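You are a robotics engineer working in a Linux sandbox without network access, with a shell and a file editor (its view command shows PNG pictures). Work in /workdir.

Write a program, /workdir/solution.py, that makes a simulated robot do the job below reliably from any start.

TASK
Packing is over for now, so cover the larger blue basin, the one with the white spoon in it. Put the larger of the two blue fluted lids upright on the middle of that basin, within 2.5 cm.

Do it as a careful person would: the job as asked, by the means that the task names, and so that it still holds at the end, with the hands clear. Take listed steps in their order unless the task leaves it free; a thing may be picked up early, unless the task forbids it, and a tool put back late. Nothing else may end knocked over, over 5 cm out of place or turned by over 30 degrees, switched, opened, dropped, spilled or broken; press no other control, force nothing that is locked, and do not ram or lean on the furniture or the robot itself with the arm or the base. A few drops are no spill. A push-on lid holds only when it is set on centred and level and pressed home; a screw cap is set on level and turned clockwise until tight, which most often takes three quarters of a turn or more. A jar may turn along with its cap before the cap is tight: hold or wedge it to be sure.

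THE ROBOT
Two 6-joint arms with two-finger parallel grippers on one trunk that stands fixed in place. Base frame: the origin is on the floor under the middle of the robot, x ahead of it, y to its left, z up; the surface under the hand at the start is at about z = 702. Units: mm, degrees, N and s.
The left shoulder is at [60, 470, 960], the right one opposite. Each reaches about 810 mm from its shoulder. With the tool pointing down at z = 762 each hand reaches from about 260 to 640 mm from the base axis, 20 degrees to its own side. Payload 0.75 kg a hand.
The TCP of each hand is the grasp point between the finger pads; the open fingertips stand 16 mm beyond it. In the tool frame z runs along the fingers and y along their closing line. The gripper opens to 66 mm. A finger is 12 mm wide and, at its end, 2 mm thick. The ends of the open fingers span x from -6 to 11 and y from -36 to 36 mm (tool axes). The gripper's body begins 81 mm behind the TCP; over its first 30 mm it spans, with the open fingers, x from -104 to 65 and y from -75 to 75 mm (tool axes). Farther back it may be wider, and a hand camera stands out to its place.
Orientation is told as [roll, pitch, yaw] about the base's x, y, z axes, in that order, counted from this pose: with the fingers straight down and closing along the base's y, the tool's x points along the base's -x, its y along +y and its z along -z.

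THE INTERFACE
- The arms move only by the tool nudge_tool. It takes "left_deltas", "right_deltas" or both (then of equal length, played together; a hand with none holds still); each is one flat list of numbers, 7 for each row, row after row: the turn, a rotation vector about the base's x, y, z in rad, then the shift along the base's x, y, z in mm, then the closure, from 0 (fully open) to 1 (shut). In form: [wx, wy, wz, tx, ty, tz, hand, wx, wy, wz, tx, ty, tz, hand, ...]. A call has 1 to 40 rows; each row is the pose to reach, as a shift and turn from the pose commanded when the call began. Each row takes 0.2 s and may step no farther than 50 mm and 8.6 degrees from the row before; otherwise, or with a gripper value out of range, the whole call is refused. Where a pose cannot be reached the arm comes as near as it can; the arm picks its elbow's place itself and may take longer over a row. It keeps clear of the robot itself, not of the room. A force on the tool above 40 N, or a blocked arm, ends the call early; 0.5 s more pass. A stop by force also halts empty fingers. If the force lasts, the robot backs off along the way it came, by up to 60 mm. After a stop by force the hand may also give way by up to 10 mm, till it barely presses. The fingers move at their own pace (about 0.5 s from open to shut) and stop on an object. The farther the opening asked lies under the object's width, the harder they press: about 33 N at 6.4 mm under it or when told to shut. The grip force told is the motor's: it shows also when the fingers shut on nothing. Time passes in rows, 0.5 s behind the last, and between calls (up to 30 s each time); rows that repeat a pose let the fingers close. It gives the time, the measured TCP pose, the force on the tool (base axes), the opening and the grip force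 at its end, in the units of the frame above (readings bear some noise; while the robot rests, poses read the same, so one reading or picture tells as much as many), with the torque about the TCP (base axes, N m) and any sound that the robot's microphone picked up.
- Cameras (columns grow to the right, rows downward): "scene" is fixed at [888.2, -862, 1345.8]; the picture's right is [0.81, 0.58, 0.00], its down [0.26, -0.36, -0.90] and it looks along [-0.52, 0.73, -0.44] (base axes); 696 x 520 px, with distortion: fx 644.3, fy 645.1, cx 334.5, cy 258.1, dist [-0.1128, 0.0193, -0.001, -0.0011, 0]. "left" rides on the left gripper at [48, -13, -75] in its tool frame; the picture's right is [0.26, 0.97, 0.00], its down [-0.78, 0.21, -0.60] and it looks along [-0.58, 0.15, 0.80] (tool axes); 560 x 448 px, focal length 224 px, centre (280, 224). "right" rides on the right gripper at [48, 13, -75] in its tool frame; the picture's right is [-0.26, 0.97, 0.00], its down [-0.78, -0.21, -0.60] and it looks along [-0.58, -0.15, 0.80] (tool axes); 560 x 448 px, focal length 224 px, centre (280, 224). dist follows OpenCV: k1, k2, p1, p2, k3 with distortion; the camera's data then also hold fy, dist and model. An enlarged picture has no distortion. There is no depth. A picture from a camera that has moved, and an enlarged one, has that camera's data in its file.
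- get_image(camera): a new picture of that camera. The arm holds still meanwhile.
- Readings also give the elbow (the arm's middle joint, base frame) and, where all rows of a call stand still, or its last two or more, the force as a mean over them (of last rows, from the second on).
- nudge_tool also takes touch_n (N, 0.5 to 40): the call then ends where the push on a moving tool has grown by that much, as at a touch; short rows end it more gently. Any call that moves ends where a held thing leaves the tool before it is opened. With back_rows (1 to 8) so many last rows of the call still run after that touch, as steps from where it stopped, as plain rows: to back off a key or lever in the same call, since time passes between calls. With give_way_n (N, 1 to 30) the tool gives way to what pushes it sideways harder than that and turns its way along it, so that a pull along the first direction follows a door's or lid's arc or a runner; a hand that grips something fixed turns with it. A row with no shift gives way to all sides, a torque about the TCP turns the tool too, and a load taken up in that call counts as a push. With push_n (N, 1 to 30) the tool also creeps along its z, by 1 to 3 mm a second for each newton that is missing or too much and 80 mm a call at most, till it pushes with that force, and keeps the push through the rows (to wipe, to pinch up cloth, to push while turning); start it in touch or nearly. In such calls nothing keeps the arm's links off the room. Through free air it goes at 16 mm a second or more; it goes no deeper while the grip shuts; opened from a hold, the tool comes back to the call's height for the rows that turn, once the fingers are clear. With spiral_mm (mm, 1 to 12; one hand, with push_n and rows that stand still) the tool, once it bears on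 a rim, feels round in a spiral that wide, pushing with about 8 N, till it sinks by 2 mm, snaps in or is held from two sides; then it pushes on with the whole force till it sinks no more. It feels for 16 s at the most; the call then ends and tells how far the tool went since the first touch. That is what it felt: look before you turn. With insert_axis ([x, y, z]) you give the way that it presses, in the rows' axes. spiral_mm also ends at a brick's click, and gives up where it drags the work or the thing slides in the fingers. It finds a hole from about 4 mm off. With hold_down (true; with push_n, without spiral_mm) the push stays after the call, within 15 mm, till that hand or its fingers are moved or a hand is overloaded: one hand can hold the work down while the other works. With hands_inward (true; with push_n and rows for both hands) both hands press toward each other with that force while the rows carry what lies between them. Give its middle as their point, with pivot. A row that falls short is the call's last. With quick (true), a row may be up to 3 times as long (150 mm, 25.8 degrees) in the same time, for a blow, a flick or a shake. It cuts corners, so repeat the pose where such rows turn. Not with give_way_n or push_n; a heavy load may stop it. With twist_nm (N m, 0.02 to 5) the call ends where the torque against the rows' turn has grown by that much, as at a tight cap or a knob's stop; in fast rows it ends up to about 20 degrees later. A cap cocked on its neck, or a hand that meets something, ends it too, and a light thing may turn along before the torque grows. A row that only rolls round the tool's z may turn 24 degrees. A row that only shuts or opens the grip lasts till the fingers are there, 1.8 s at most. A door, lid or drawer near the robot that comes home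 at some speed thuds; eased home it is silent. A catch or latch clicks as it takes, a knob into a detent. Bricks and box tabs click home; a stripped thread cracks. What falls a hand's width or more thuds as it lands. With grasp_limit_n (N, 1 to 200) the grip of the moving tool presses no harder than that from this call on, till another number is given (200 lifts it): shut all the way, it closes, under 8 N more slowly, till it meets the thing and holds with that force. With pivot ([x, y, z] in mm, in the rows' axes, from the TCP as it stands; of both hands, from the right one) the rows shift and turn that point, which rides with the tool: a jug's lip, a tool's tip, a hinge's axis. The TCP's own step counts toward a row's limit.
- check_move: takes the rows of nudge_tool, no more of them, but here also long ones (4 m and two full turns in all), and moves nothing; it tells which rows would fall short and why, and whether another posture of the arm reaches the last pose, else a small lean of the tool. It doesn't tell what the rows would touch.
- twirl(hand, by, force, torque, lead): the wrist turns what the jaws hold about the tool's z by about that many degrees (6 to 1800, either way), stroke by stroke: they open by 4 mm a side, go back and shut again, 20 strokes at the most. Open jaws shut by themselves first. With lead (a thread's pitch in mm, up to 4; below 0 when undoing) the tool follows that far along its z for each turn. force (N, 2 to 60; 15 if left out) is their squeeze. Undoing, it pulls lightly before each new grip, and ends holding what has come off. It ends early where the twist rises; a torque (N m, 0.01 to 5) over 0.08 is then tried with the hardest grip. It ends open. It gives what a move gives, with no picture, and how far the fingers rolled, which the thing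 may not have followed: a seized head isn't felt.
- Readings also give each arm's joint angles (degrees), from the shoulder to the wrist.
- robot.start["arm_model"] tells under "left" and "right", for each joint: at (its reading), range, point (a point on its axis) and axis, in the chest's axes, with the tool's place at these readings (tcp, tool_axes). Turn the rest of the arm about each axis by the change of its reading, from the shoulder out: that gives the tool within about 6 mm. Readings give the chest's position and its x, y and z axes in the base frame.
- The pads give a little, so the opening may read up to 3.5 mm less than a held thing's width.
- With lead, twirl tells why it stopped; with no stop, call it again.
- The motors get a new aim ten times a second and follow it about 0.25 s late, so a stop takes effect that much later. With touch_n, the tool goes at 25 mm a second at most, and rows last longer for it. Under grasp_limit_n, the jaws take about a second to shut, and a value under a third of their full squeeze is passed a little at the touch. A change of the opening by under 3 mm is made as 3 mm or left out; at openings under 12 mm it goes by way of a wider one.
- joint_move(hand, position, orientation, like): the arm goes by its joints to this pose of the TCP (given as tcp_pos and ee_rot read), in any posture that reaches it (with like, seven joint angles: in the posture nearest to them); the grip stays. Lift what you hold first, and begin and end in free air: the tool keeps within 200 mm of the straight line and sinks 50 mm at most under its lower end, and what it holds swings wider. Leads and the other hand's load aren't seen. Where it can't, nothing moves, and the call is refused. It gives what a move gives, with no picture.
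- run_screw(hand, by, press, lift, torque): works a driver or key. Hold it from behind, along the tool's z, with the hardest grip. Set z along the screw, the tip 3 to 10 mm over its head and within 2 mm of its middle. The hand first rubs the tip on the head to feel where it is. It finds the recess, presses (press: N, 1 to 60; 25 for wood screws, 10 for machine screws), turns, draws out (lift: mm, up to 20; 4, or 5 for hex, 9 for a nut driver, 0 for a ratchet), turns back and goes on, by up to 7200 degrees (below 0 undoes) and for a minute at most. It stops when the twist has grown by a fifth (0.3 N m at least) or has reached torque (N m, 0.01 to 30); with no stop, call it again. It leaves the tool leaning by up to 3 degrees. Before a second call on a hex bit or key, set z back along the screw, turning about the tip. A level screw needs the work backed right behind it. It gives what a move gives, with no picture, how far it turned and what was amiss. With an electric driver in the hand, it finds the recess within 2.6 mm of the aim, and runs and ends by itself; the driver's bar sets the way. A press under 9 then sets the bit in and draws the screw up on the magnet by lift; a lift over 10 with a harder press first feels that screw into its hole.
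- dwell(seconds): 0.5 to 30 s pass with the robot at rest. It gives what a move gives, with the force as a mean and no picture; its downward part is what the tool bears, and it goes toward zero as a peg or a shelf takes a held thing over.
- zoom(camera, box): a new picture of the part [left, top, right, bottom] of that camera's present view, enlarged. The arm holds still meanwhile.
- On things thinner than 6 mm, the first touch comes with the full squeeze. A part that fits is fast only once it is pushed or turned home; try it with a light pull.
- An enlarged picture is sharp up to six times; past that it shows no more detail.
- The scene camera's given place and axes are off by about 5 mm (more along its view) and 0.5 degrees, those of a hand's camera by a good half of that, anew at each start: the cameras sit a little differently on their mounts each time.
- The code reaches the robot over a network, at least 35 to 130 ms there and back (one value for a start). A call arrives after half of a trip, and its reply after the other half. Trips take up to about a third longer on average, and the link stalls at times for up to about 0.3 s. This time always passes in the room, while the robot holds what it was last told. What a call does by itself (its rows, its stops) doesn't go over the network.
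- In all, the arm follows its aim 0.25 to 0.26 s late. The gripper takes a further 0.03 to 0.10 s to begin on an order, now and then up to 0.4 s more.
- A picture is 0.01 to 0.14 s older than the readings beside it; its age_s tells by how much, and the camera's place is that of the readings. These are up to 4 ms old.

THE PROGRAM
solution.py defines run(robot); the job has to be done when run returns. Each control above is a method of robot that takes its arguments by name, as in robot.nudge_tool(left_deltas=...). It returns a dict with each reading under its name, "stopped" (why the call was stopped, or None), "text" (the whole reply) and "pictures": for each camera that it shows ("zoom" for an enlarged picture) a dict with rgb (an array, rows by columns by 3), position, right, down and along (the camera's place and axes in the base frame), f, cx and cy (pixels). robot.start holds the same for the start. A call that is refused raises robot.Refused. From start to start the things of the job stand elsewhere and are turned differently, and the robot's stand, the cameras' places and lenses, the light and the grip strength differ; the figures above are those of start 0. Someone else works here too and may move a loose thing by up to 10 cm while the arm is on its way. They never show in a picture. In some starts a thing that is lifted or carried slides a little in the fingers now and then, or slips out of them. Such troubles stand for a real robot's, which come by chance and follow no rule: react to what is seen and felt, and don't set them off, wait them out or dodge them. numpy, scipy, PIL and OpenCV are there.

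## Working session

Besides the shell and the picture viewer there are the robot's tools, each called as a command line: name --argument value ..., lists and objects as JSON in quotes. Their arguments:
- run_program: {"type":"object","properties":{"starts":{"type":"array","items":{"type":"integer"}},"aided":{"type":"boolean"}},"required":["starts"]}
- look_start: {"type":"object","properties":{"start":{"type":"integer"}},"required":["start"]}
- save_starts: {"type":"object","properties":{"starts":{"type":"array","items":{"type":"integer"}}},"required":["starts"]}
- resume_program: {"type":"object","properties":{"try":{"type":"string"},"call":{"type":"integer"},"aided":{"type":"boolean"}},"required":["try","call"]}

Start 0 reads:
clock: 0.0
left_tcp_pos: [369.9, 195.4, 989.8]
left_ee_rot: [0.5, 0.4, 0.0]
left_wrist_force: [-0.9, -0.8, -0.2]
left_torque: [0.04, 0.04, 0.0]
left_opening: 66.0
left_grasp_force: 0.1
left_joint angles: [41.6, 12.0, 0.0, 87.9, 0.0, 80.8, 41.5]
left_elbow: [149.9, 390.2, 1241.0]
right_tcp_pos: [375.9, -182.8, 942.9]
right_ee_rot: [-0.5, 0.5, 0.1]
right_wrist_force: [0.5, -1.0, -0.1]
right_torque: [0.09, -0.05, -0.01]
right_opening: 66.0
right_grasp_force: 0.0
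right_joint angles: [42.3, 16.6, 0.0, 90.5, -0.1, 73.7, 42.2]
right_elbow: [165.0, -374.2, 1231.2]
chest position: [-0.1, 0.1, 959.9]
chest axes: [[1.0, -0.0002, 0.0], [0.0002, 1.0, 0.0], [0.0, 0.0, 1.0]]
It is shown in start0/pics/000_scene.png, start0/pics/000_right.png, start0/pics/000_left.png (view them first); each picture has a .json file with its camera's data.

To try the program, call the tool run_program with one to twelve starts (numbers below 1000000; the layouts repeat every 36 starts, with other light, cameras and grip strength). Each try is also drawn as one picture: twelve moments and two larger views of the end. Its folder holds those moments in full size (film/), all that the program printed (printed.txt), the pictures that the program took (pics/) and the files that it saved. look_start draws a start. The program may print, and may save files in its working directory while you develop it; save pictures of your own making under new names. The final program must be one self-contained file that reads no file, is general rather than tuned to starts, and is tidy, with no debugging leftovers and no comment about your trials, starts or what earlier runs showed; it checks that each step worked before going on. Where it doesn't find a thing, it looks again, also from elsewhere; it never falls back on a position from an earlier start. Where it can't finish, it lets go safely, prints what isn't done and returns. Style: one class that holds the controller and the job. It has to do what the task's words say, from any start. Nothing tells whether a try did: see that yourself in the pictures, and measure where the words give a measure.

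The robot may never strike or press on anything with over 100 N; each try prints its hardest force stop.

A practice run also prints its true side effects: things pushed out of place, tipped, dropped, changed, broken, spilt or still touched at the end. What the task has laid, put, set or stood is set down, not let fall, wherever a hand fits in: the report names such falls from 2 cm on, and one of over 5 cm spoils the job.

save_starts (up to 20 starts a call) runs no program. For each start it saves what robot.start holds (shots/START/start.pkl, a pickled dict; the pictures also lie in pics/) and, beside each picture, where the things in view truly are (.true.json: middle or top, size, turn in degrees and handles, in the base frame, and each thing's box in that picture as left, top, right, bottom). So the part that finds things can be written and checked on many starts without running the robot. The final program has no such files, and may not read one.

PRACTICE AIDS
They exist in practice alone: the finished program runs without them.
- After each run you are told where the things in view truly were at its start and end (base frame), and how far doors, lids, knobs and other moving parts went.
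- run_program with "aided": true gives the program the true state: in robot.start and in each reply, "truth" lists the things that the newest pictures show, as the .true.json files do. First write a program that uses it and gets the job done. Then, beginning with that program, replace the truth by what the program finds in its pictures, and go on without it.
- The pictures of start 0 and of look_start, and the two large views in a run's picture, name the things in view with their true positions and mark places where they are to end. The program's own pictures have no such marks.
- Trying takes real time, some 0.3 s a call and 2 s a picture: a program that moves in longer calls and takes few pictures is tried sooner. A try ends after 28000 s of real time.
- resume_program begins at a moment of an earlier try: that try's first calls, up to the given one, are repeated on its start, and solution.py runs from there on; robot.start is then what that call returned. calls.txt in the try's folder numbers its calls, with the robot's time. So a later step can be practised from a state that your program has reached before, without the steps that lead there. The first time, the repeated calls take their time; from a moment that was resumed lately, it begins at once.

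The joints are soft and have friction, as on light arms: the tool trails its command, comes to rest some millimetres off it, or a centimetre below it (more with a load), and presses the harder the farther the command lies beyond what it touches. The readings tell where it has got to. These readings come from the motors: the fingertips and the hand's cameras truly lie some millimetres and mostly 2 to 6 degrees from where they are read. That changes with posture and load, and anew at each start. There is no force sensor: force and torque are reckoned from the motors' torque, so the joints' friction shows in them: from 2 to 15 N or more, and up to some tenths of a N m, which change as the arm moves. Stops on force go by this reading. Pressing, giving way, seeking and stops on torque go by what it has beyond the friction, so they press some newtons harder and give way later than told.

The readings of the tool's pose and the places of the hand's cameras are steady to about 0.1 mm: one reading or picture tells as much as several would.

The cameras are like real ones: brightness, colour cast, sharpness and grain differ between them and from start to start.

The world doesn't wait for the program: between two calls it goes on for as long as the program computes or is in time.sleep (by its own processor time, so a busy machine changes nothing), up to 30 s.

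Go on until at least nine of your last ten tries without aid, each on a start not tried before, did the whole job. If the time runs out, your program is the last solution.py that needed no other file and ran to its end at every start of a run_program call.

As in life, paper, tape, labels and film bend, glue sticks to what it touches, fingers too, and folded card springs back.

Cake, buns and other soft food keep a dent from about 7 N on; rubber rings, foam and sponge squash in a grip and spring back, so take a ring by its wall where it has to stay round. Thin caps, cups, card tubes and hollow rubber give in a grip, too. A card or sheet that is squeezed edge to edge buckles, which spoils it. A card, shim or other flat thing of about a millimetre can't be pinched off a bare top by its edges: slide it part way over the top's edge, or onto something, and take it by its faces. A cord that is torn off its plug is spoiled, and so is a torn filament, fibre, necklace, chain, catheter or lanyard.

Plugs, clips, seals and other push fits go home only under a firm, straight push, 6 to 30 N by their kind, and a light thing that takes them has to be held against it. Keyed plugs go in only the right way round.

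```bash
cd /workdir; ls -laR . | head -50; for f in start0/pics/*.json; do echo $f; cat $f; echo; done; nproc; python3 -c "import cv2, scipy, numpy; print(cv2.__version__, scipy.__version__, numpy.__version__)"; pip list 2>/dev/null
```

```text
.:
total 16
drwxr-xr-x  4 agent agent 4096 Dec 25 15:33 .
drwxr-xr-x 22 root  root  4096 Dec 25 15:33 ..
drwxr-xr-x  2 agent agent 4096 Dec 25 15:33 pics
drwxr-xr-x  3 agent agent 4096 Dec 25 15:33 start0

./pics:
total 8
drwxr-xr-x 2 agent agent 4096 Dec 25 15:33 .
drwxr-xr-x 4 agent agent 4096 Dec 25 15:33 ..

./start0:
total 12
drwxr-xr-x 3 agent agent 4096 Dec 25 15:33 .
drwxr-xr-x 4 agent agent 4096 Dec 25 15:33 ..
drwxr-xr-x 2 agent agent 4096 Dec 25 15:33 pics

./start0/pics:
total 1228
drwxr-xr-x 2 agent agent   4096 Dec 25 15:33 .
drwxr-xr-x 3 agent agent   4096 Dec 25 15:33 ..
-rw-r--r-- 1 agent agent    196 Jan  1  1970 000_left.json
-rw-r--r-- 1 agent agent 367264 Jan  1  1970 000_left.png
-rw-r--r-- 1 agent agent    199 Jan  1  1970 000_right.json
-rw-r--r-- 1 agent agent 403164 Jan  1  1970 000_right.png
-rw-r--r-- 1 agent agent    273 Jan  1  1970 000_scene.json
-rw-r--r-- 1 agent agent 461813 Jan  1  1970 000_scene.png
start0/pics/000_left.json
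{"position": [321.5, 182.2, 1064.5], "right": [-0.2548, 0.9669, 0.0093], "down": [0.7805, 0.1998, 0.5924], "along": [0.5709, 0.1583, -0.8056], "f": 224.1, "cx": 280.0, "cy": 224.0, "age_s": 0.035}
start0/pics/000_right.json
{"position": [327.8, -170.0, 1018.0], "right": [0.2554, 0.9668, -0.0118], "down": [0.7807, -0.1989, 0.5924], "along": [0.5704, -0.1606, -0.8055], "f": 224.1, "cx": 280.0, "cy": 224.0, "age_s": 0.044}
start0/pics/000_scene.json
{"position": [888.2, -862.0, 1345.8], "right": [0.8116, 0.5842, 0.0], "down": [0.2584, -0.359, -0.8969], "along": [-0.524, 0.7279, -0.4423], "f": 644.3, "cx": 334.5, "cy": 258.1, "fy": 645.1, "dist": [-0.1128, 0.0193, -0.001, -0.0011, 0], "model": "radial", "age_s": 0.086}
2
4.12.0 1.16.1 2.3.5
```

View /workdir/start0/pics/000_scene.png

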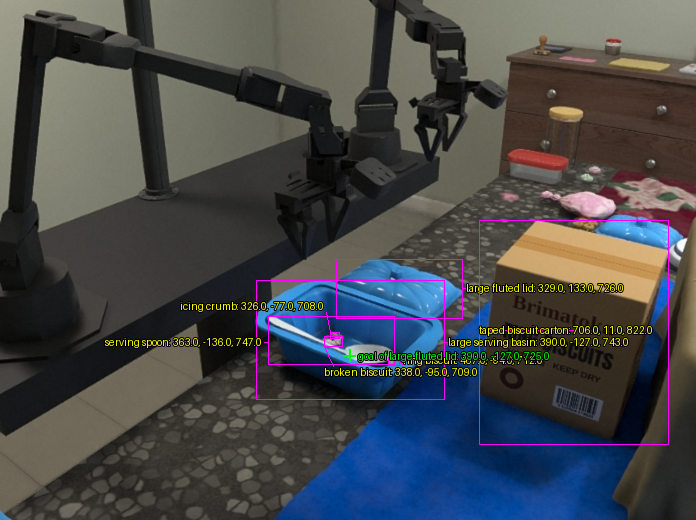

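View /workdir/start0/pics/000_right.png

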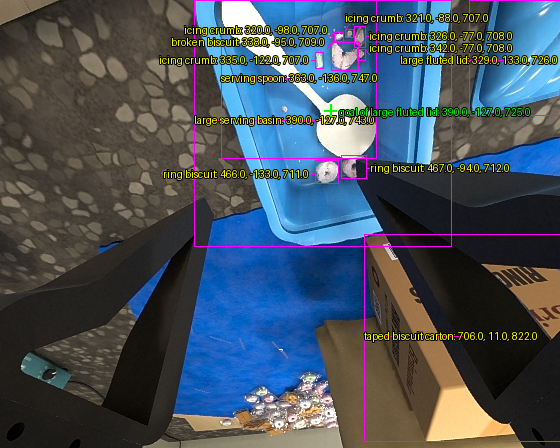

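View /workdir/start0/pics/000_left.png

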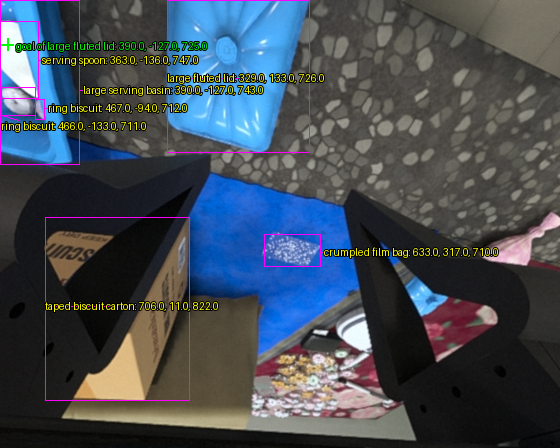

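save_starts --starts '[0,1,2,3,4,5,6,7,8,9,10,11,12,13,14,15,16,17,18,19]'

```text
shots/0: start.pkl, pics/000_scene.true.json, pics/000_right.true.json, pics/000_left.true.json
shots/1: start.pkl, pics/000_scene.true.json, pics/000_right.true.json, pics/000_left.true.json
shots/2: start.pkl, pics/000_scene.true.json, pics/000_right.true.json, pics/000_left.true.json
shots/3: start.pkl, pics/000_scene.true.json, pics/000_right.true.json, pics/000_left.true.json
shots/4: start.pkl, pics/000_scene.true.json, pics/000_right.true.json, pics/000_left.true.json
shots/5: start.pkl, pics/000_scene.true.json, pics/000_right.true.json, pics/000_left.true.json
shots/6: start.pkl, pics/000_scene.true.json, pics/000_right.true.json, pics/000_left.true.json
shots/7: start.pkl, pics/000_scene.true.json, pics/000_right.true.json, pics/000_left.true.json
shots/8: start.pkl, pics/000_scene.true.json, pics/000_right.true.json, pics/000_left.true.json
shots/9: start.pkl, pics/000_scene.true.json, pics/000_right.true.json, pics/000_left.true.json
shots/10: start.pkl, pics/000_scene.true.json, pics/000_right.true.json, pics/000_left.true.json
shots/11: start.pkl, pics/000_scene.true.json, pics/000_right.true.json, pics/000_left.true.json
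shots/12: start.pkl, pics/000_scene.true.json, pics/000_right.true.json, pics/000_left.true.json
shots/13: start.pkl, pics/000_scene.true.json, pics/000_right.true.json, pics/000_left.true.json
shots/14: start.pkl, pics/000_scene.true.json, pics/000_right.true.json, pics/000_left.true.json
shots/15: start.pkl, pics/000_scene.true.json, pics/000_right.true.json, pics/000_left.true.json
shots/16: start.pkl, pics/000_scene.true.json, pics/000_right.true.json, pics/000_left.true.json
shots/17: start.pkl, pics/000_scene.true.json, pics/000_right.true.json, pics/000_left.true.json
shots/18: start.pkl, pics/000_scene.true.json, pics/000_right.true.json, pics/000_left.true.json
shots/19: start.pkl, pics/000_scene.true.json, pics/000_right.true.json, pics/000_left.true.json
```

```bash
cd /workdir; ls -R shots/0; cat shots/0/pics/000_scene.true.json; echo; python3 -c "
import pickle
s=pickle.load(open('shots/0/start.pkl','rb'))
for k,v in s.items():
    if k=='pictures':
        for c,p in v.items():
            print(c,{a:(b if a!='rgb' else b.shape) for a,b in p.items()})
    else: print(k,':',v)
"
```

```text
shots/0:
pics
start.pkl

shots/0/pics:
000_left.json
000_left.png
000_left.true.json
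000_right.json
000_right.png
000_right.true.json
000_scene.json
000_scene.png
000_scene.true.json
{"time_s": 0.0, "things": [{"name": "large fluted lid", "centre": [329.0, 133.0, 726.0], "size": [156.0, 232.0, 48.0], "yaw": -90.0, "tilt": 0, "foot_top_z": [702.0, 750.0], "handles": [[329.0, 133.0, 743.0]], "box": [336, 259, 462, 318]}, {"name": "large serving basin", "centre": [390.0, -127.0, 743.0], "size": [191.0, 291.0, 83.0], "yaw": -90.0, "tilt": 0, "foot_top_z": [702.0, 785.0], "box": [256, 280, 444, 399]}, {"name": "serving spoon", "centre": [363.0, -136.0, 747.0], "size": [203.0, 65.0, 87.0], "yaw": 39.0, "tilt": 7, "foot_top_z": [697.0, 797.0], "box": [268, 316, 394, 364]}, {"name": "icing crumb", "centre": [335.0, -122.0, 707.0], "size": [7.0, 14.0, 4.0], "yaw": -92.0, "tilt": 0, "foot_top_z": [705.0, 709.0]}, {"name": "broken biscuit", "centre": [338.0, -95.0, 709.0], "size": [29.0, 26.0, 8.0], "yaw": -92.0, "tilt": 1, "foot_top_z": [704.0, 713.0], "box": [324, 336, 342, 346]}, {"name": "ring biscuit", "centre": [466.0, -133.0, 711.0], "size": [34.0, 34.0, 13.0], "yaw": -92.0, "tilt": 0, "foot_top_z": [705.0, 718.0]}, {"name": "icing crumb", "centre": [320.0, -98.0, 707.0], "size": [9.0, 6.0, 5.0], "yaw": -92.0, "tilt": 0, "foot_top_z": [705.0, 710.0]}, {"name": "icing crumb", "centre": [321.0, -88.0, 707.0], "size": [7.0, 7.0, 5.0], "yaw": -92.0, "tilt": 0, "foot_top_z": [705.0, 710.0]}, {"name": "icing crumb", "centre": [342.0, -77.0, 708.0], "size": [9.0, 9.0, 6.0], "yaw": -93.0, "tilt": 0, "foot_top_z": [705.0, 711.0]}, {"name": "icing crumb", "centre": [326.0, -77.0, 708.0], "size": [11.0, 18.0, 7.0], "yaw": -92.0, "tilt": 0, "foot_top_z": [705.0, 712.0], "box": [330, 332, 339, 338]}, {"name": "ring biscuit", "centre": [467.0, -94.0, 712.0], "size": [34.0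, 34.0, 14.0], "yaw": -92.0, "tilt": 0, "foot_top_z": [705.0, 719.0], "box": [388, 357, 399, 365]}, {"name": "crumpled film bag", "centre": [633.0, 317.0, 710.0], "corners": [[673.0, 366.0, 709.0], [603.0, 373.0, 709.0], [592.0, 263.0, 710.0], [661.0, 256.0, 711.0]], "top_z": 714.0, "own_corners": [[592.0, 263.0, 710.0], [661.0, 256.0, 711.0], [673.0, 366.0, 709.0], [603.0, 373.0, 709.0]], "lies_open": 1.0}, {"name": "taped biscuit carton", "centre": [706.0, 11.0, 822.0], "size": [185.0, 205.0, 229.0], "yaw": -88.0, "tilt": 0, "foot_top_z": [708.0, 937.0], "box": [479, 220, 668, 444]}]}
stopped : None
text : clock: 0.0
left_tcp_pos: [369.9, 195.4, 989.8]
left_ee_rot: [0.5, 0.4, 0.0]
left_wrist_force: [-0.9, -0.8, -0.2]
left_torque: [0.04, 0.04, 0.0]
left_opening: 66.0
left_grasp_force: 0.1
left_joint angles: [41.6, 12.0, 0.0, 87.9, 0.0, 80.8, 41.5]
left_elbow: [149.9, 390.2, 1241.0]
right_tcp_pos: [375.9, -182.8, 942.9]
right_ee_rot: [-0.5, 0.5, 0.1]
right_wrist_force: [0.5, -1.0, -0.1]
right_torque: [0.09, -0.05, -0.01]
right_opening: 66.0
right_grasp_force: 0.0
right_joint angles: [42.3, 16.6, 0.0, 90.5, -0.1, 73.7, 42.2]
right_elbow: [165.0, -374.2, 1231.2]
chest position: [-0.1, 0.1, 959.9]
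chest axes: [[1.0, -0.0002, 0.0], [0.0002, 1.0, 0.0], [0.0, 0.0, 1.0]]
clock : 0.0
left_tcp_pos : [369.9, 195.4, 989.8]
left_ee_rot : [0.5, 0.4, 0.0]
left_wrist_force : [-0.9, -0.8, -0.2]
left_torque : [0.04, 0.04, 0.0]
left_opening : 66.0
left_grasp_force : 0.1
left_joint angles : [41.6, 12.0, 0.0, 87.9, 0.0, 80.8, 41.5]
left_elbow : [149.9, 390.2, 1241.0]
right_tcp_pos : [375.9, -182.8, 942.9]
right_ee_rot : [-0.5, 0.5, 0.1]
right_wrist_force : [0.5, -1.0, -0.1]
right_torque : [0.09, -0.05, -0.01]
right_opening : 66.0
right_grasp_force : 0.0
right_joint angles : [42.3, 16.6, 0.0, 90.5, -0.1, 73.7, 42.2]
right_elbow : [165.0, -374.2, 1231.2]
chest position : [-0.1, 0.1, 959.9]
chest axes : [[1.0, -0.0002, 0.0], [0.0002, 1.0, 0.0], [0.0, 0.0, 1.0]]
scene {'position': array([ 888.2, -862. , 1345.8]), 'right': array([0.8116, 0.5842, 0.    ]), 'down': array([ 0.2584, -0.359 , -0.8969]), 'along': array([-0.524 ,  0.7279, -0.4423]), 'f': 644.3, 'cx': 334.5, 'cy': 258.1, 'fy': 645.1, 'dist': array([-0.1128,  0.0193, -0.001 , -0.0011,  0.    ]), 'model': 'radial', 'age_s': 0.086, 'rgb': (520, 696, 3)}
right {'position': array([ 327.8, -170. , 1018. ]), 'right': array([ 0.2554,  0.9668, -0.0118]), 'down': array([ 0.7807, -0.1989,  0.5924]), 'along': array([ 0.5704, -0.1606, -0.8055]), 'f': 224.1, 'cx': 280.0, 'cy': 224.0, 'age_s': 0.044, 'rgb': (448, 560, 3)}
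left {'position': array([ 321.5,  182.2, 1064.5]), 'right': array([-0.2548,  0.9669,  0.0093]), 'down': array([0.7805, 0.1998, 0.5924]), 'along': array([ 0.5709,  0.1583, -0.8056]), 'f': 224.1, 'cx': 280.0, 'cy': 224.0, 'age_s': 0.035, 'rgb': (448, 560, 3)}
arm_model : {'left': {'at': [41.56, 12.02, 0.0, 87.89, -0.02, 80.76, 41.5], 'range': [[-175.0, 175.0], [-104.0, 70.0], [0.0, 0.0], [2.0, 178.0], [-175.0, 175.0], [-105.0, 126.0], [-175.0, 175.0]], 'point': [[60.0, 470.0, -48.0], [60.0, 470.0, 0.0], [60.0, 470.0, 0.0], [150.3, 389.9, 281.0], [297.8, 259.2, 246.6], [371.5, 193.9, 229.4], [370.6, 194.7, 124.6]], 'axis': [[0.0, 0.0, -1.0], [0.6634, 0.7483, 0.0], [0.0, 0.0, 0.0], [0.6634, 0.7483, 0.0], [-0.7371, 0.6535, 0.1721], [0.6634, 0.7483, 0.0004], [0.0085, -0.008, 0.9999]], 'slides': [False, False, False, False, False, False, False], 'tcp': [369.9, 195.5, 29.7], 'tool_axes': [[-1.0, 0.0002, 0.0077], [0.0002, 1.0, 0.008], [-0.0077, 0.008, -0.9999]]}, 'right': {'at': [42.33, 16.58, 0.0, 90.45, -0.06, 73.71, 42.21], 'range': [[-175.0, 175.0], [-104.0, 70.0], [0.0, 0.0], [2.0, 178.0], [-175.0, 175.0], [-105.0, 126.0], [-175.0, 175.0]], 'point': [[60.0, -470.0, -48.1], [60.0, -470.0, 0.0], [60.0, -470.0, 0.0], [165.5, -373.9, 270.5], [306.8, -245.1, 212.0], [377.5, -180.7, 182.7], [376.6, -181.7, 77.9]], 'axis': [[0.0, 0.0, 1.0], [-0.6734, 0.7392, 0.0], [0.0, 0.0, 0.0], [-0.6734, 0.7392, 0.0], [0.7068, 0.6439, -0.2929], [-0.6737, 0.739, -0.001], [-0.0089, -0.0094, -0.9999]], 'slides': [False, False, False, False, False, False, False], 'tcp': [375.8, -182.6, -17.1], 'tool_axes': [[-1.0, -0.0016, 0.0081], [-0.0017, 1.0, -0.0094], [-0.0081, -0.0094, -0.9999]]}}
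```

save_starts --starts '[20,21,22,23,24,25,26,27,28,29,30,31,32,33,34,35]'

```text
shots/20: start.pkl, pics/000_scene.true.json, pics/000_right.true.json, pics/000_left.true.json
shots/21: start.pkl, pics/000_scene.true.json, pics/000_right.true.json, pics/000_left.true.json
shots/22: start.pkl, pics/000_scene.true.json, pics/000_right.true.json, pics/000_left.true.json
shots/23: start.pkl, pics/000_scene.true.json, pics/000_right.true.json, pics/000_left.true.json
shots/24: start.pkl, pics/000_scene.true.json, pics/000_right.true.json, pics/000_left.true.json
shots/25: start.pkl, pics/000_scene.true.json, pics/000_right.true.json, pics/000_left.true.json
shots/26: start.pkl, pics/000_scene.true.json, pics/000_right.true.json, pics/000_left.true.json
shots/27: start.pkl, pics/000_scene.true.json, pics/000_right.true.json, pics/000_left.true.json
shots/28: start.pkl, pics/000_scene.true.json, pics/000_right.true.json, pics/000_left.true.json
shots/29: start.pkl, pics/000_scene.true.json, pics/000_right.true.json, pics/000_left.true.json
shots/30: start.pkl, pics/000_scene.true.json, pics/000_right.true.json, pics/000_left.true.json
shots/31: start.pkl, pics/000_scene.true.json, pics/000_right.true.json, pics/000_left.true.json
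shots/32: start.pkl, pics/000_scene.true.json, pics/000_right.true.json, pics/000_left.true.json
shots/33: start.pkl, pics/000_scene.true.json, pics/000_right.true.json, pics/000_left.true.json
shots/34: start.pkl, pics/000_scene.true.json, pics/000_right.true.json, pics/000_left.true.json
shots/35: start.pkl, pics/000_scene.true.json, pics/000_right.true.json, pics/000_left.true.json
```

```bash
cd /workdir; mkdir -p dev; cat > dev/summ.py <<'E'
import pickle, json, glob, numpy as np, cv2
for i in range(36):
    try: s=pickle.load(open(f'shots/{i}/start.pkl','rb'))
    except: continue
    th={}
    for c in ['scene','left','right']:
        for t in json.load(open(f'shots/{i}/pics/000_{c}.true.json'))['things']:
            th.setdefault(t['name'],t)
    print('---',i,'L',s['left_tcp_pos'],'R',s['right_tcp_pos'],'chest',s['chest position'],'cam',s['pictures']['scene']['position'])
    for n,t in th.items():
        if 'crumb' in n or 'biscuit' in n and 'carton' not in n: continue
        print('   ',n,t.get('centre'),t.get('size'),t.get('yaw'),t.get('tilt'),t.get('foot_top_z'),t.get('handles',''))
E
python3 dev/summ.py
```

```text
--- 0 L [369.9, 195.4, 989.8] R [375.9, -182.8, 942.9] chest [-0.1, 0.1, 959.9] cam [ 888.2 -862.  1345.8]
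    large fluted lid [329.0, 133.0, 726.0] [156.0, 232.0, 48.0] -90.0 0 [702.0, 750.0] [[329.0, 133.0, 743.0]]
    large serving basin [390.0, -127.0, 743.0] [191.0, 291.0, 83.0] -90.0 0 [702.0, 785.0] 
    serving spoon [363.0, -136.0, 747.0] [203.0, 65.0, 87.0] 39.0 7 [697.0, 797.0] 
    crumpled film bag [633.0, 317.0, 710.0] None None None None 
    taped biscuit carton [706.0, 11.0, 822.0] [185.0, 205.0, 229.0] -88.0 0 [708.0, 937.0] 
--- 1 L [345.8, 74.2, 973.8] R [429.3, -270.8, 945.8] chest [-0.1, -0.2, 960.0] cam [ 335.9 1007.3 1227.1]
    large fluted lid [320.0, 70.0, 726.0] [156.0, 232.0, 48.0] -90.0 0 [702.0, 750.0] [[320.0, 70.0, 743.0]]
    large serving basin [390.0, -157.0, 743.0] [191.0, 291.0, 83.0] -90.0 0 [702.0, 785.0] 
    serving spoon [363.0, -166.0, 747.0] [203.0, 65.0, 87.0] 39.0 7 [697.0, 797.0] 
    taped biscuit carton [706.0, 11.0, 822.0] [185.0, 205.0, 229.0] -88.0 0 [708.0, 937.0] 
--- 2 L [340.8, 242.7, 1042.5] R [342.1, -90.4, 1020.7] chest [-0.1, 0.2, 960.0] cam [ 664.7  777.3 1035.1]
    large fluted lid [315.0, 283.0, 726.0] [156.0, 232.0, 48.0] -90.0 0 [702.0, 750.0] [[315.0, 283.0, 743.0]]
    large serving basin [337.0, -120.0, 743.0] [191.0, 291.0, 83.0] -90.0 0 [702.0, 785.0] 
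    serving spoon [310.0, -129.0, 747.0] [203.0, 65.0, 87.0] 39.0 7 [697.0, 797.0] 
    taped biscuit carton [706.0, -39.0, 822.0] [185.0, 205.0, 229.0] -88.0 0 [708.0, 937.0] 
    crumpled film bag [633.0, 268.0, 710.0] None None None None 
--- 3 L [359.9, 212.8, 960.9] R [277.8, -82.9, 1044.7] chest [-0.1, 0.1, 960.0] cam [ 899.4  536.4 1147.8]
    large fluted lid [336.0, 272.0, 726.0] [156.0, 232.0, 48.0] -90.0 0 [702.0, 750.0] [[336.0, 272.0, 743.0]]
    large serving basin [340.0, -157.0, 743.0] [191.0, 291.0, 83.0] -90.0 0 [702.0, 785.0] 
    serving spoon [313.0, -166.0, 747.0] [203.0, 65.0, 87.0] 39.0 7 [697.0, 797.0] 
    crumpled film bag [583.0, 318.0, 710.0] None None None None 
    taped biscuit carton [656.0, 11.0, 822.0] [185.0, 205.0, 229.0] -88.0 0 [708.0, 937.0] 
--- 4 L [332.7, 120.3, 987.8] R [405.0, -213.9, 980.3] chest [0.2, 0.0, 960.0] cam [ 868.9 -599.7 1035.4]
    large fluted lid [369.0, 165.0, 726.0] [156.0, 232.0, 48.0] -90.0 0 [702.0, 750.0] [[369.0, 165.0, 743.0]]
    large serving basin [440.0, -153.0, 743.0] [191.0, 291.0, 83.0] -90.0 0 [702.0, 785.0] 
    serving spoon [413.0, -162.0, 747.0] [203.0, 65.0, 87.0] 39.0 7 [697.0, 797.0] 
    taped biscuit carton [756.0, 11.0, 822.0] [185.0, 205.0, 229.0] -88.0 0 [708.0, 937.0] 
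--- 5 L [330.3, 128.2, 992.0] R [341.3, -92.8, 990.0] chest [0.1, -0.1, 959.9] cam [ 351.9  768.4 1196. ]
    large fluted lid [306.0, 196.0, 726.0] [156.0, 232.0, 48.0] -90.0 0 [702.0, 750.0] [[306.0, 196.0, 743.0]]
    large serving basin [390.0, -163.0, 743.0] [191.0, 291.0, 83.0] -90.0 0 [702.0, 785.0] 
    serving spoon [363.0, -172.0, 747.0] [203.0, 65.0, 87.0] 39.0 7 [697.0, 797.0] 
    taped biscuit carton [706.0, 11.0, 822.0] [185.0, 205.0, 229.0] -88.0 0 [708.0, 937.0] 
--- 6 L [349.5, 57.6, 1015.8] R [351.7, -225.3, 969.5] chest [0.0, 0.0, 960.1] cam [ 581.2  594.7 1028.7]
    large fluted lid [368.0, 19.0, 726.0] [156.0, 232.0, 48.0] -90.0 0 [702.0, 750.0] [[368.0, 19.0, 743.0]]
    large serving basin [390.0, -201.0, 743.0] [191.0, 291.0, 83.0] -90.0 0 [702.0, 785.0] 
    serving spoon [363.0, -210.0, 747.0] [203.0, 65.0, 87.0] 39.0 7 [697.0, 797.0] 
    taped biscuit carton [706.0, -39.0, 822.0] [185.0, 205.0, 229.0] -88.0 0 [708.0, 937.0] 
--- 7 L [394.7, 259.8, 1011.3] R [349.4, -53.3, 994.5] chest [0.3, 0.1, 959.8] cam [ 782.5 -477.2 1189.3]
    large fluted lid [424.0, 198.0, 726.0] [156.0, 232.0, 48.0] -90.0 0 [702.0, 750.0] [[424.0, 198.0, 743.0]]
    large serving basin [440.0, -18.0, 743.0] [191.0, 291.0, 83.0] -90.0 0 [702.0, 785.0] 
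    serving spoon [413.0, -27.0, 747.0] [203.0, 65.0, 87.0] 39.0 7 [697.0, 797.0] 
    crumpled film bag [683.0, 267.0, 710.0] None None None None 
    taped biscuit carton [756.0, -39.0, 822.0] [185.0, 205.0, 229.0] -88.0 0 [708.0, 937.0] 
--- 8 L [368.2, 401.3, 947.7] R [287.9, 25.6, 912.5] chest [0.2, 0.1, 959.8] cam [ 643.9 -497.1 1074.9]
    large fluted lid [344.0, 390.0, 726.0] [156.0, 232.0, 48.0] -90.0 0 [702.0, 750.0] [[344.0, 390.0, 743.0]]
    large serving basin [390.0, 54.0, 743.0] [191.0, 291.0, 83.0] -90.0 0 [702.0, 785.0] 
    serving spoon [363.0, 45.0, 747.0] [203.0, 65.0, 87.0] 39.0 7 [697.0, 797.0] 
    four-ring packet [553.0, 627.0, 714.0] [67.0, 72.0, 14.0] -97.0 3 [705.0, 723.0] 
    crumpled film bag [633.0, 267.0, 710.0] None None None None 
    full carrier bag [497.0, 725.0, 731.0] [128.0, 200.0, 47.0] -102.0 0 [708.0, 755.0] 
    rubber scrap [735.0, 467.0, 709.0] [23.0, 30.0, 3.0] -90.0 0 [708.0, 711.0] 
    taped biscuit carton [706.0, -39.0, 822.0] [185.0, 205.0, 229.0] -88.0 0 [708.0, 937.0] 
--- 9 L [362.7, 450.4, 988.8] R [288.0, -24.2, 958.7] chest [0.2, -0.2, 960.1] cam [ 100.   931.  1052.8]
    large fluted lid [350.0, 316.0, 726.0] [156.0, 232.0, 48.0] -90.0 0 [702.0, 750.0] [[350.0, 316.0, 743.0]]
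    large serving basin [390.0, -8.0, 743.0] [191.0, 291.0, 83.0] -90.0 0 [702.0, 785.0] 
    serving spoon [363.0, -17.0, 747.0] [203.0, 65.0, 87.0] 39.0 7 [697.0, 797.0] 
    four-ring packet [553.0, 627.0, 714.0] [67.0, 72.0, 14.0] -97.0 3 [705.0, 723.0] 
    full carrier bag [497.0, 725.0, 731.0] [128.0, 200.0, 47.0] -102.0 0 [708.0, 755.0] 
    crumpled film bag [633.0, 267.0, 710.0] None None None None 
    taped biscuit carton [706.0, -39.0, 822.0] [185.0, 205.0, 229.0] -88.0 0 [708.0, 937.0] 
--- 10 L [321.6, 148.3, 1029.7] R [319.2, -153.0, 1026.9] chest [-0.1, 0.0, 960.2] cam [ 705.2  596.8 1199.3]
    large fluted lid [320.0, 140.0, 726.0] [156.0, 232.0, 48.0] -90.0 0 [702.0, 750.0] [[320.0, 140.0, 743.0]]
    large serving basin [390.0, -142.0, 743.0] [191.0, 291.0, 83.0] -90.0 0 [702.0, 785.0] 
    serving spoon [363.0, -151.0, 747.0] [203.0, 65.0, 87.0] 39.0 7 [697.0, 797.0] 
--- 11 L [355.1, -4.6, 986.8] R [355.6, -418.4, 1021.5] chest [-0.1, 0.2, 960.1] cam [ 532.3  532.6 1112.5]
    large fluted lid [305.0, -81.0, 726.0] [156.0, 232.0, 48.0] -90.0 0 [702.0, 750.0] [[305.0, -81.0, 743.0]]
    large serving basin [390.0, -321.0, 743.0] [191.0, 291.0, 83.0] -90.0 0 [702.0, 785.0] 
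    serving spoon [363.0, -330.0, 747.0] [203.0, 65.0, 87.0] 39.0 7 [697.0, 797.0] 
    taped biscuit carton [706.0, -89.0, 822.0] [185.0, 205.0, 229.0] -88.0 0 [708.0, 937.0] 
--- 12 L [358.3, 214.6, 950.3] R [340.6, -96.9, 999.5] chest [0.1, 0.1, 960.0] cam [ 851.5  533.6 1017.1]
    large fluted lid [403.0, 128.0, 726.0] [156.0, 232.0, 48.0] -90.0 0 [702.0, 750.0] [[403.0, 128.0, 743.0]]
    large serving basin [374.0, -70.0, 743.0] [191.0, 291.0, 83.0] -90.0 0 [702.0, 785.0] 
    serving spoon [347.0, -79.0, 747.0] [203.0, 65.0, 87.0] 39.0 7 [697.0, 797.0] 
    crumpled film bag [683.0, 317.0, 710.0] None None None None 
--- 13 L [387.8, 155.9, 975.3] R [326.1, -136.8, 1017.2] chest [0.1, 0.1, 960.2] cam [ 831.1 -532.2 1150.1]
    large fluted lid [373.0, 171.0, 726.0] [156.0, 232.0, 48.0] -90.0 0 [702.0, 750.0] [[373.0, 171.0, 743.0]]
    large serving basin [408.0, -120.0, 743.0] [191.0, 291.0, 83.0] -90.0 0 [702.0, 785.0] 
    serving spoon [381.0, -129.0, 747.0] [203.0, 65.0, 87.0] 39.0 7 [697.0, 797.0] 
    crumpled film bag [683.0, 267.0, 710.0] None None None None 
    taped biscuit carton [756.0, -39.0, 822.0] [185.0, 205.0, 229.0] -88.0 0 [708.0, 937.0] 
--- 14 L [384.5, 449.5, 985.1] R [289.1, 3.9, 912.9] chest [-0.1, 0.0, 960.0] cam [ 779.9  820.  1046.6]
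    large fluted lid [363.0, 284.0, 726.0] [156.0, 232.0, 48.0] -90.0 0 [702.0, 750.0] [[363.0, 284.0, 743.0]]
    large serving basin [390.0, 79.0, 743.0] [191.0, 291.0, 83.0] -90.0 0 [702.0, 785.0] 
    serving spoon [363.0, 70.0, 747.0] [203.0, 65.0, 87.0] 39.0 7 [697.0, 797.0] 
    four-ring packet [553.0, 627.0, 714.0] [67.0, 72.0, 14.0] -97.0 3 [705.0, 723.0] 
    full carrier bag [497.0, 725.0, 731.0] [128.0, 200.0, 47.0] -102.0 0 [708.0, 755.0] 
    crumpled film bag [633.0, 267.0, 710.0] None None None None 
    taped biscuit carton [706.0, -39.0, 822.0] [185.0, 205.0, 229.0] -88.0 0 [708.0, 937.0] 
    small fluted lid [680.0, 653.0, 730.0] [128.0, 188.0, 43.0] -93.0 0 [708.0, 751.0] [[680.0, 653.0, 744.0]]
    rubber scrap [735.0, 467.0, 709.0] [23.0, 30.0, 3.0] -90.0 0 [708.0, 711.0] 
--- 15 L [353.7, -11.8, 963.1] R [311.5, -318.4, 1011.3] chest [0.1, -0.2, 960.2] cam [ 527.9  581.1 1050.5]
    large fluted lid [337.0, -17.0, 726.0] [156.0, 232.0, 48.0] -90.0 0 [702.0, 750.0] [[337.0, -17.0, 743.0]]
    large serving basin [390.0, -251.0, 743.0] [191.0, 291.0, 83.0] -90.0 0 [702.0, 785.0] 
    serving spoon [363.0, -260.0, 747.0] [203.0, 65.0, 87.0] 39.0 7 [697.0, 797.0] 
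    taped biscuit carton [706.0, -89.0, 822.0] [185.0, 205.0, 229.0] -88.0 0 [708.0, 937.0] 
    crumpled film bag [633.0, 217.0, 710.0] None None None None 
--- 16 L [332.7, 296.8, 1038.4] R [288.7, 10.5, 912.2] chest [0.0, 0.0, 960.1] cam [ 778.3 -486.2 1125.6]
    large fluted lid [434.0, 368.0, 726.0] [156.0, 232.0, 48.0] -90.0 0 [702.0, 750.0] [[434.0, 368.0, 743.0]]
    large serving basin [440.0, -5.0, 743.0] [191.0, 291.0, 83.0] -90.0 0 [702.0, 785.0] 
    serving spoon [413.0, -14.0, 747.0] [203.0, 65.0, 87.0] 39.0 7 [697.0, 797.0] 
--- 17 L [366.7, 447.0, 959.0] R [288.5, 10.5, 958.5] chest [0.0, -0.1, 960.0] cam [ 208.4  952.9 1065.4]
    large fluted lid [364.0, 285.0, 726.0] [156.0, 232.0, 48.0] -90.0 0 [702.0, 750.0] [[364.0, 285.0, 743.0]]
    large serving basin [390.0, 19.0, 743.0] [191.0, 291.0, 83.0] -90.0 0 [702.0, 785.0] 
    serving spoon [363.0, 10.0, 747.0] [203.0, 65.0, 87.0] 39.0 7 [697.0, 797.0] 
    four-ring packet [553.0, 627.0, 714.0] [67.0, 72.0, 14.0] -97.0 3 [705.0, 723.0] 
    full carrier bag [497.0, 725.0, 731.0] [128.0, 200.0, 47.0] -102.0 0 [708.0, 755.0] 
    crumpled film bag [633.0, 267.0, 710.0] None None None None 
    taped biscuit carton [706.0, -39.0, 822.0] [185.0, 205.0, 229.0] -88.0 0 [708.0, 937.0] 
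    small fluted lid [680.0, 653.0, 730.0] [128.0, 188.0, 43.0] -93.0 0 [708.0, 751.0] [[680.0, 653.0, 744.0]]
    rubber scrap [735.0, 467.0, 709.0] [23.0, 30.0, 3.0] -90.0 0 [708.0, 711.0] 
--- 18 L [253.0, 363.7, 978.1] R [285.9, 38.9, 912.9] chest [0.1, -0.2, 959.9] cam [ 765.3  768.5 1087.8]
    large fluted lid [372.0, 320.0, 726.0] [156.0, 232.0, 48.0] -90.0 0 [702.0, 750.0] [[372.0, 320.0, 743.0]]
    large serving basin [390.0, 105.0, 743.0] [191.0, 291.0, 83.0] -90.0 0 [702.0, 785.0] 
    serving spoon [363.0, 96.0, 747.0] [203.0, 65.0, 87.0] 39.0 7 [697.0, 797.0] 
    taped biscuit carton [706.0, 11.0, 822.0] [185.0, 205.0, 229.0] -88.0 0 [708.0, 937.0] 
--- 19 L [362.4, 209.1, 1043.8] R [286.4, -41.8, 955.6] chest [-0.1, -0.1, 960.0] cam [ 298.7 -697.2 1223.2]
    large fluted lid [347.0, 277.0, 726.0] [156.0, 232.0, 48.0] -90.0 0 [702.0, 750.0] [[347.0, 277.0, 743.0]]
    large serving basin [390.0, -137.0, 743.0] [191.0, 291.0, 83.0] -90.0 0 [702.0, 785.0] 
    serving spoon [363.0, -146.0, 747.0] [203.0, 65.0, 87.0] 39.0 7 [697.0, 797.0] 
    taped biscuit carton [706.0, 11.0, 822.0] [185.0, 205.0, 229.0] -88.0 0 [708.0, 937.0] 
    crumpled film bag [633.0, 318.0, 710.0] None None None None 
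--- 20 L [401.1, 586.2, 925.0] R [297.9, -371.1, 988.6] chest [-0.0, 0.0, 960.2] cam [ 136.4 1031.4 1040.7]
    large fluted lid [427.0, -81.0, 726.0] [156.0, 232.0, 48.0] -90.0 0 [702.0, 750.0] [[427.0, -81.0, 743.0]]
    large serving basin [440.0, -305.0, 743.0] [191.0, 291.0, 83.0] -90.0 0 [702.0, 785.0] 
    four-ring packet [603.0, 627.0, 714.0] [67.0, 72.0, 14.0] -97.0 3 [705.0, 723.0] 
    full carrier bag [547.0, 725.0, 731.0] [128.0, 200.0, 47.0] -102.0 0 [708.0, 755.0] 
    serving spoon [413.0, -314.0, 747.0] [203.0, 65.0, 87.0] 39.0 7 [697.0, 797.0] 
    lid [370.0, 920.0, 761.0] [170.0, 98.0, 17.0] 0.0 0 [753.0, 770.0] 
    small fluted lid [730.0, 653.0, 730.0] [128.0, 188.0, 43.0] -93.0 0 [708.0, 751.0] [[730.0, 653.0, 744.0]]
    food box [370.0, 920.0, 732.0] [162.0, 90.0, 61.0] 0.0 0 [702.0, 763.0] 
--- 21 L [395.9, 133.4, 950.4] R [446.1, -299.9, 992.5] chest [-0.1, 0.0, 959.9] cam [  70.1 -735.4 1157.7]
    large fluted lid [381.0, 81.0, 726.0] [156.0, 232.0, 48.0] -90.0 0 [702.0, 750.0] [[381.0, 81.0, 743.0]]
    large serving basin [390.0, -194.0, 743.0] [191.0, 291.0, 83.0] -90.0 0 [702.0, 785.0] 
    serving spoon [363.0, -203.0, 747.0] [203.0, 65.0, 87.0] 39.0 7 [697.0, 797.0] 
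    taped biscuit carton [706.0, 11.0, 822.0] [185.0, 205.0, 229.0] -88.0 0 [708.0, 937.0] 
    crumpled film bag [633.0, 317.0, 710.0] None None None None 
--- 22 L [350.1, 52.6, 1008.0] R [421.9, -228.2, 948.2] chest [-0.0, -0.2, 960.1] cam [ 858.8  385.7 1010.7]
    large fluted lid [308.0, 42.0, 726.0] [156.0, 232.0, 48.0] -90.0 0 [702.0, 750.0] [[308.0, 42.0, 743.0]]
    large serving basin [340.0, -159.0, 743.0] [191.0, 291.0, 83.0] -90.0 0 [702.0, 785.0] 
    serving spoon [313.0, -168.0, 747.0] [203.0, 65.0, 87.0] 39.0 7 [697.0, 797.0] 
    taped biscuit carton [656.0, -39.0, 822.0] [185.0, 205.0, 229.0] -88.0 0 [708.0, 937.0] 
    crumpled film bag [583.0, 268.0, 710.0] None None None None 
--- 23 L [396.3, 133.6, 965.9] R [394.8, -239.1, 1013.6] chest [-0.1, 0.2, 960.0] cam [1226.8 -659.9 1289.3]
    large fluted lid [389.0, 73.0, 726.0] [156.0, 232.0, 48.0] -90.0 0 [702.0, 750.0] [[389.0, 73.0, 743.0]]
    large serving basin [440.0, -179.0, 743.0] [191.0, 291.0, 83.0] -90.0 0 [702.0, 785.0] 
    serving spoon [413.0, -188.0, 747.0] [203.0, 65.0, 87.0] 39.0 7 [697.0, 797.0] 
    taped biscuit carton [756.0, 11.0, 822.0] [185.0, 205.0, 229.0] -88.0 0 [708.0, 937.0] 
    crumpled film bag [683.0, 318.0, 710.0] None None None None 
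--- 24 L [399.6, 305.2, 1020.1] R [353.2, 7.5, 952.0] chest [0.0, 0.1, 960.1] cam [ 791.7  744.9 1019.4]
    large fluted lid [334.0, 291.0, 726.0] [156.0, 232.0, 48.0] -90.0 0 [702.0, 750.0] [[334.0, 291.0, 743.0]]
    large serving basin [390.0, -41.0, 743.0] [191.0, 291.0, 83.0] -90.0 0 [702.0, 785.0] 
    serving spoon [363.0, -50.0, 747.0] [203.0, 65.0, 87.0] 39.0 7 [697.0, 797.0] 
    taped biscuit carton [706.0, 11.0, 822.0] [185.0, 205.0, 229.0] -88.0 0 [708.0, 937.0] 
    crumpled film bag [633.0, 318.0, 710.0] None None None None 
--- 25 L [314.8, 466.3, 1044.4] R [353.8, 5.8, 953.9] chest [-0.1, -0.1, 959.9] cam [ 905.1  572.1 1183.7]
    large fluted lid [294.0, 330.0, 726.0] [156.0, 232.0, 48.0] -90.0 0 [702.0, 750.0] [[294.0, 330.0, 743.0]]
    large serving basin [340.0, 30.0, 743.0] [191.0, 291.0, 83.0] -90.0 0 [702.0, 785.0] 
    serving spoon [313.0, 21.0, 747.0] [203.0, 65.0, 87.0] 39.0 7 [697.0, 797.0] 
    taped biscuit carton [656.0, -39.0, 822.0] [185.0, 205.0, 229.0] -88.0 0 [708.0, 937.0] 
    four-ring packet [503.0, 627.0, 714.0] [67.0, 72.0, 14.0] -97.0 3 [705.0, 723.0] 
    crumpled film bag [583.0, 268.0, 710.0] None None None None 
    full carrier bag [447.0, 725.0, 731.0] [128.0, 200.0, 47.0] -102.0 0 [708.0, 755.0] 
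--- 26 L [369.1, 273.7, 994.8] R [337.6, -103.7, 1033.0] chest [0.1, 0.1, 960.1] cam [ 686.  -653.1 1035.5]
    large fluted lid [370.0, 234.0, 726.0] [156.0, 232.0, 48.0] -90.0 0 [702.0, 750.0] [[370.0, 234.0, 743.0]]
    large serving basin [440.0, -89.0, 743.0] [191.0, 291.0, 83.0] -90.0 0 [702.0, 785.0] 
    serving spoon [413.0, -98.0, 747.0] [203.0, 65.0, 87.0] 39.0 7 [697.0, 797.0] 
    crumpled film bag [683.0, 267.0, 710.0] None None None None 
--- 27 L [375.4, 439.7, 965.6] R [284.8, 48.5, 941.6] chest [0.0, -0.1, 959.9] cam [1008.   333.4 1146.3]
    large fluted lid [323.0, 281.0, 726.0] [156.0, 232.0, 48.0] -90.0 0 [702.0, 750.0] [[323.0, 281.0, 743.0]]
    large serving basin [340.0, 60.0, 743.0] [191.0, 291.0, 83.0] -90.0 0 [702.0, 785.0] 
    serving spoon [313.0, 51.0, 747.0] [203.0, 65.0, 87.0] 39.0 7 [697.0, 797.0] 
    crumpled film bag [583.0, 318.0, 710.0] None None None None 
    four-ring packet [503.0, 677.0, 714.0] [67.0, 72.0, 14.0] -97.0 3 [705.0, 723.0] 
    taped biscuit carton [656.0, 11.0, 822.0] [185.0, 205.0, 229.0] -88.0 0 [708.0, 937.0] 
    rubber scrap [685.0, 517.0, 709.0] [23.0, 30.0, 3.0] -90.0 0 [708.0, 711.0] 
    full carrier bag [447.0, 775.0, 731.0] [128.0, 200.0, 47.0] -102.0 0 [708.0, 755.0] 
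--- 28 L [393.5, 331.6, 1039.2] R [281.3, -72.0, 1034.4] chest [0.1, -0.3, 960.2] cam [  68.9  821.5 1078.3]
    large fluted lid [453.0, 306.0, 726.0] [156.0, 232.0, 48.0] -90.0 0 [702.0, 750.0] [[453.0, 306.0, 743.0]]
    large serving basin [426.0, -120.0, 743.0] [191.0, 291.0, 83.0] -90.0 0 [702.0, 785.0] 
    serving spoon [399.0, -129.0, 747.0] [203.0, 65.0, 87.0] 39.0 7 [697.0, 797.0] 
--- 29 L [417.6, 368.0, 942.2] R [288.2, -22.6, 968.6] chest [-0.1, 0.1, 960.0] cam [ 698.6 -585.4 1029.8]
    large fluted lid [366.0, 276.0, 726.0] [156.0, 232.0, 48.0] -90.0 0 [702.0, 750.0] [[366.0, 276.0, 743.0]]
    large serving basin [390.0, -59.0, 743.0] [191.0, 291.0, 83.0] -90.0 0 [702.0, 785.0] 
    serving spoon [363.0, -68.0, 747.0] [203.0, 65.0, 87.0] 39.0 7 [697.0, 797.0] 
    crumpled film bag [633.0, 268.0, 710.0] None None None None 
    four-ring packet [553.0, 627.0, 714.0] [67.0, 72.0, 14.0] -97.0 3 [705.0, 723.0] 
    rubber scrap [734.0, 467.0, 709.0] [23.0, 30.0, 3.0] -90.0 0 [708.0, 711.0] 
    full carrier bag [497.0, 725.0, 731.0] [128.0, 200.0, 47.0] -102.0 0 [708.0, 755.0] 
    small fluted lid [680.0, 653.0, 730.0] [128.0, 188.0, 43.0] -93.0 0 [708.0, 751.0] [[680.0, 653.0, 744.0]]
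    taped biscuit carton [706.0, -39.0, 822.0] [185.0, 205.0, 229.0] -88.0 0 [708.0, 937.0] 
--- 30 L [288.3, -26.7, 975.0] R [335.5, -340.1, 970.8] chest [0.1, 0.1, 959.9] cam [ 804.8  390.5 1071.9]
    large fluted lid [342.0, -77.0, 726.0] [156.0, 232.0, 48.0] -90.0 0 [702.0, 750.0] [[342.0, -77.0, 743.0]]
    large serving basin [390.0, -290.0, 743.0] [191.0, 291.0, 83.0] -90.0 0 [702.0, 785.0] 
    serving spoon [363.0, -299.0, 747.0] [203.0, 65.0, 87.0] 39.0 7 [697.0, 797.0] 
    taped biscuit carton [706.0, -39.0, 822.0] [185.0, 205.0, 229.0] -88.0 0 [708.0, 937.0] 
--- 31 L [290.0, 3.6, 1043.8] R [291.1, -390.6, 983.5] chest [0.0, 0.1, 960.1] cam [1044.7 -379.2 1076.1]
    large fluted lid [364.0, -67.0, 726.0] [156.0, 232.0, 48.0] -90.0 0 [702.0, 750.0] [[364.0, -67.0, 743.0]]
    large serving basin [390.0, -293.0, 743.0] [191.0, 291.0, 83.0] -90.0 0 [702.0, 785.0] 
    serving spoon [363.0, -302.0, 747.0] [203.0, 65.0, 87.0] 39.0 7 [697.0, 797.0] 
--- 32 L [354.1, -2.8, 962.1] R [364.4, -398.8, 941.9] chest [0.0, -0.1, 960.0] cam [1000.8 -540.9 1141.4]
    large fluted lid [366.0, -43.0, 726.0] [156.0, 232.0, 48.0] -90.0 0 [702.0, 750.0] [[366.0, -43.0, 743.0]]
    large serving basin [440.0, -265.0, 743.0] [191.0, 291.0, 83.0] -90.0 0 [702.0, 785.0] 
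    serving spoon [413.0, -274.0, 747.0] [203.0, 65.0, 87.0] 39.0 7 [697.0, 797.0] 
    small serving basin [420.0, -750.0, 736.0] [163.0, 244.0, 68.0] -86.0 0 [702.0, 770.0] 
    taped biscuit carton [756.0, 11.0, 822.0] [185.0, 205.0, 229.0] -88.0 0 [708.0, 937.0] 
--- 33 L [317.8, 478.1, 968.2] R [289.3, 10.7, 979.8] chest [0.0, -0.1, 960.1] cam [1121.1 -448.8 1307.1]
    large fluted lid [272.0, 405.0, 726.0] [156.0, 232.0, 48.0] -90.0 0 [702.0, 750.0] [[272.0, 405.0, 743.0]]
    large serving basin [340.0, 64.0, 743.0] [191.0, 291.0, 83.0] -90.0 0 [702.0, 785.0] 
    serving spoon [313.0, 55.0, 747.0] [203.0, 65.0, 87.0] 39.0 7 [697.0, 797.0] 
    four-ring packet [503.0, 627.0, 714.0] [67.0, 72.0, 14.0] -97.0 3 [705.0, 723.0] 
    full carrier bag [447.0, 725.0, 731.0] [128.0, 200.0, 47.0] -102.0 0 [708.0, 755.0] 
    taped biscuit carton [656.0, -39.0, 822.0] [185.0, 205.0, 229.0] -88.0 0 [708.0, 937.0] 
    small fluted lid [630.0, 653.0, 730.0] [128.0, 188.0, 43.0] -93.0 0 [708.0, 751.0] [[630.0, 653.0, 744.0]]
    rubber scrap [685.0, 467.0, 709.0] [23.0, 30.0, 3.0] -90.0 0 [708.0, 711.0] 
--- 34 L [344.0, 83.5, 1041.5] R [408.2, -278.6, 1017.7] chest [-0.0, 0.1, 959.9] cam [ 875.6  436.6 1060.9]
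    large fluted lid [355.0, 68.0, 726.0] [156.0, 232.0, 48.0] -90.0 0 [702.0, 750.0] [[355.0, 68.0, 743.0]]
    large serving basin [390.0, -189.0, 743.0] [191.0, 291.0, 83.0] -90.0 0 [702.0, 785.0] 
    serving spoon [363.0, -198.0, 747.0] [203.0, 65.0, 87.0] 39.0 7 [697.0, 797.0] 
    taped biscuit carton [706.0, -39.0, 822.0] [185.0, 205.0, 229.0] -88.0 0 [708.0, 937.0] 
--- 35 L [354.4, 222.6, 1041.7] R [325.9, -137.8, 1033.3] chest [0.1, 0.1, 960.0] cam [ 723.   709.9 1167.7]
    large fluted lid [390.0, 229.0, 726.0] [156.0, 232.0, 48.0] -90.0 0 [702.0, 750.0] [[390.0, 229.0, 743.0]]
    large serving basin [440.0, -177.0, 743.0] [191.0, 291.0, 83.0] -90.0 0 [702.0, 785.0] 
    serving spoon [413.0, -186.0, 747.0] [203.0, 65.0, 87.0] 39.0 7 [697.0, 797.0] 
```

```bash
cd /workdir; cat > dev/mont.py <<'E'
import pickle, sys, numpy as np, cv2
def mont(ids,cam,out,cols=3,scale=1.0):
    ims=[]
    for i in ids:
        s=pickle.load(open(f'shots/{i}/start.pkl','rb'))
        im=s['pictures'][cam]['rgb'][:,:,::-1].copy()
        im=cv2.resize(im,None,fx=scale,fy=scale,interpolation=cv2.INTER_AREA)
        cv2.putText(im,str(i),(5,25),0,0.9,(0,255,255),2)
        ims.append(im)
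    h=max(i.shape[0] for i in ims); w=max(i.shape[1] for i in ims)
    rows=(len(ims)+cols-1)//cols
    M=np.zeros((rows*h,cols*w,3),np.uint8)
    for k,im in enumerate(ims):
        M[(k//cols)*h:(k//cols)*h+im.shape[0],(k%cols)*w:(k%cols)*w+im.shape[1]]=im
    cv2.imwrite(out,M)
if __name__=='__main__':
    mont(range(0,12),'scene','dev/m0.png',4,0.7)
    mont(range(12,24),'scene','dev/m1.png',4,0.7)
    mont(range(24,36),'scene','dev/m2.png',4,0.7)
E
python3 dev/mont.py
```

```text
(no output)
```

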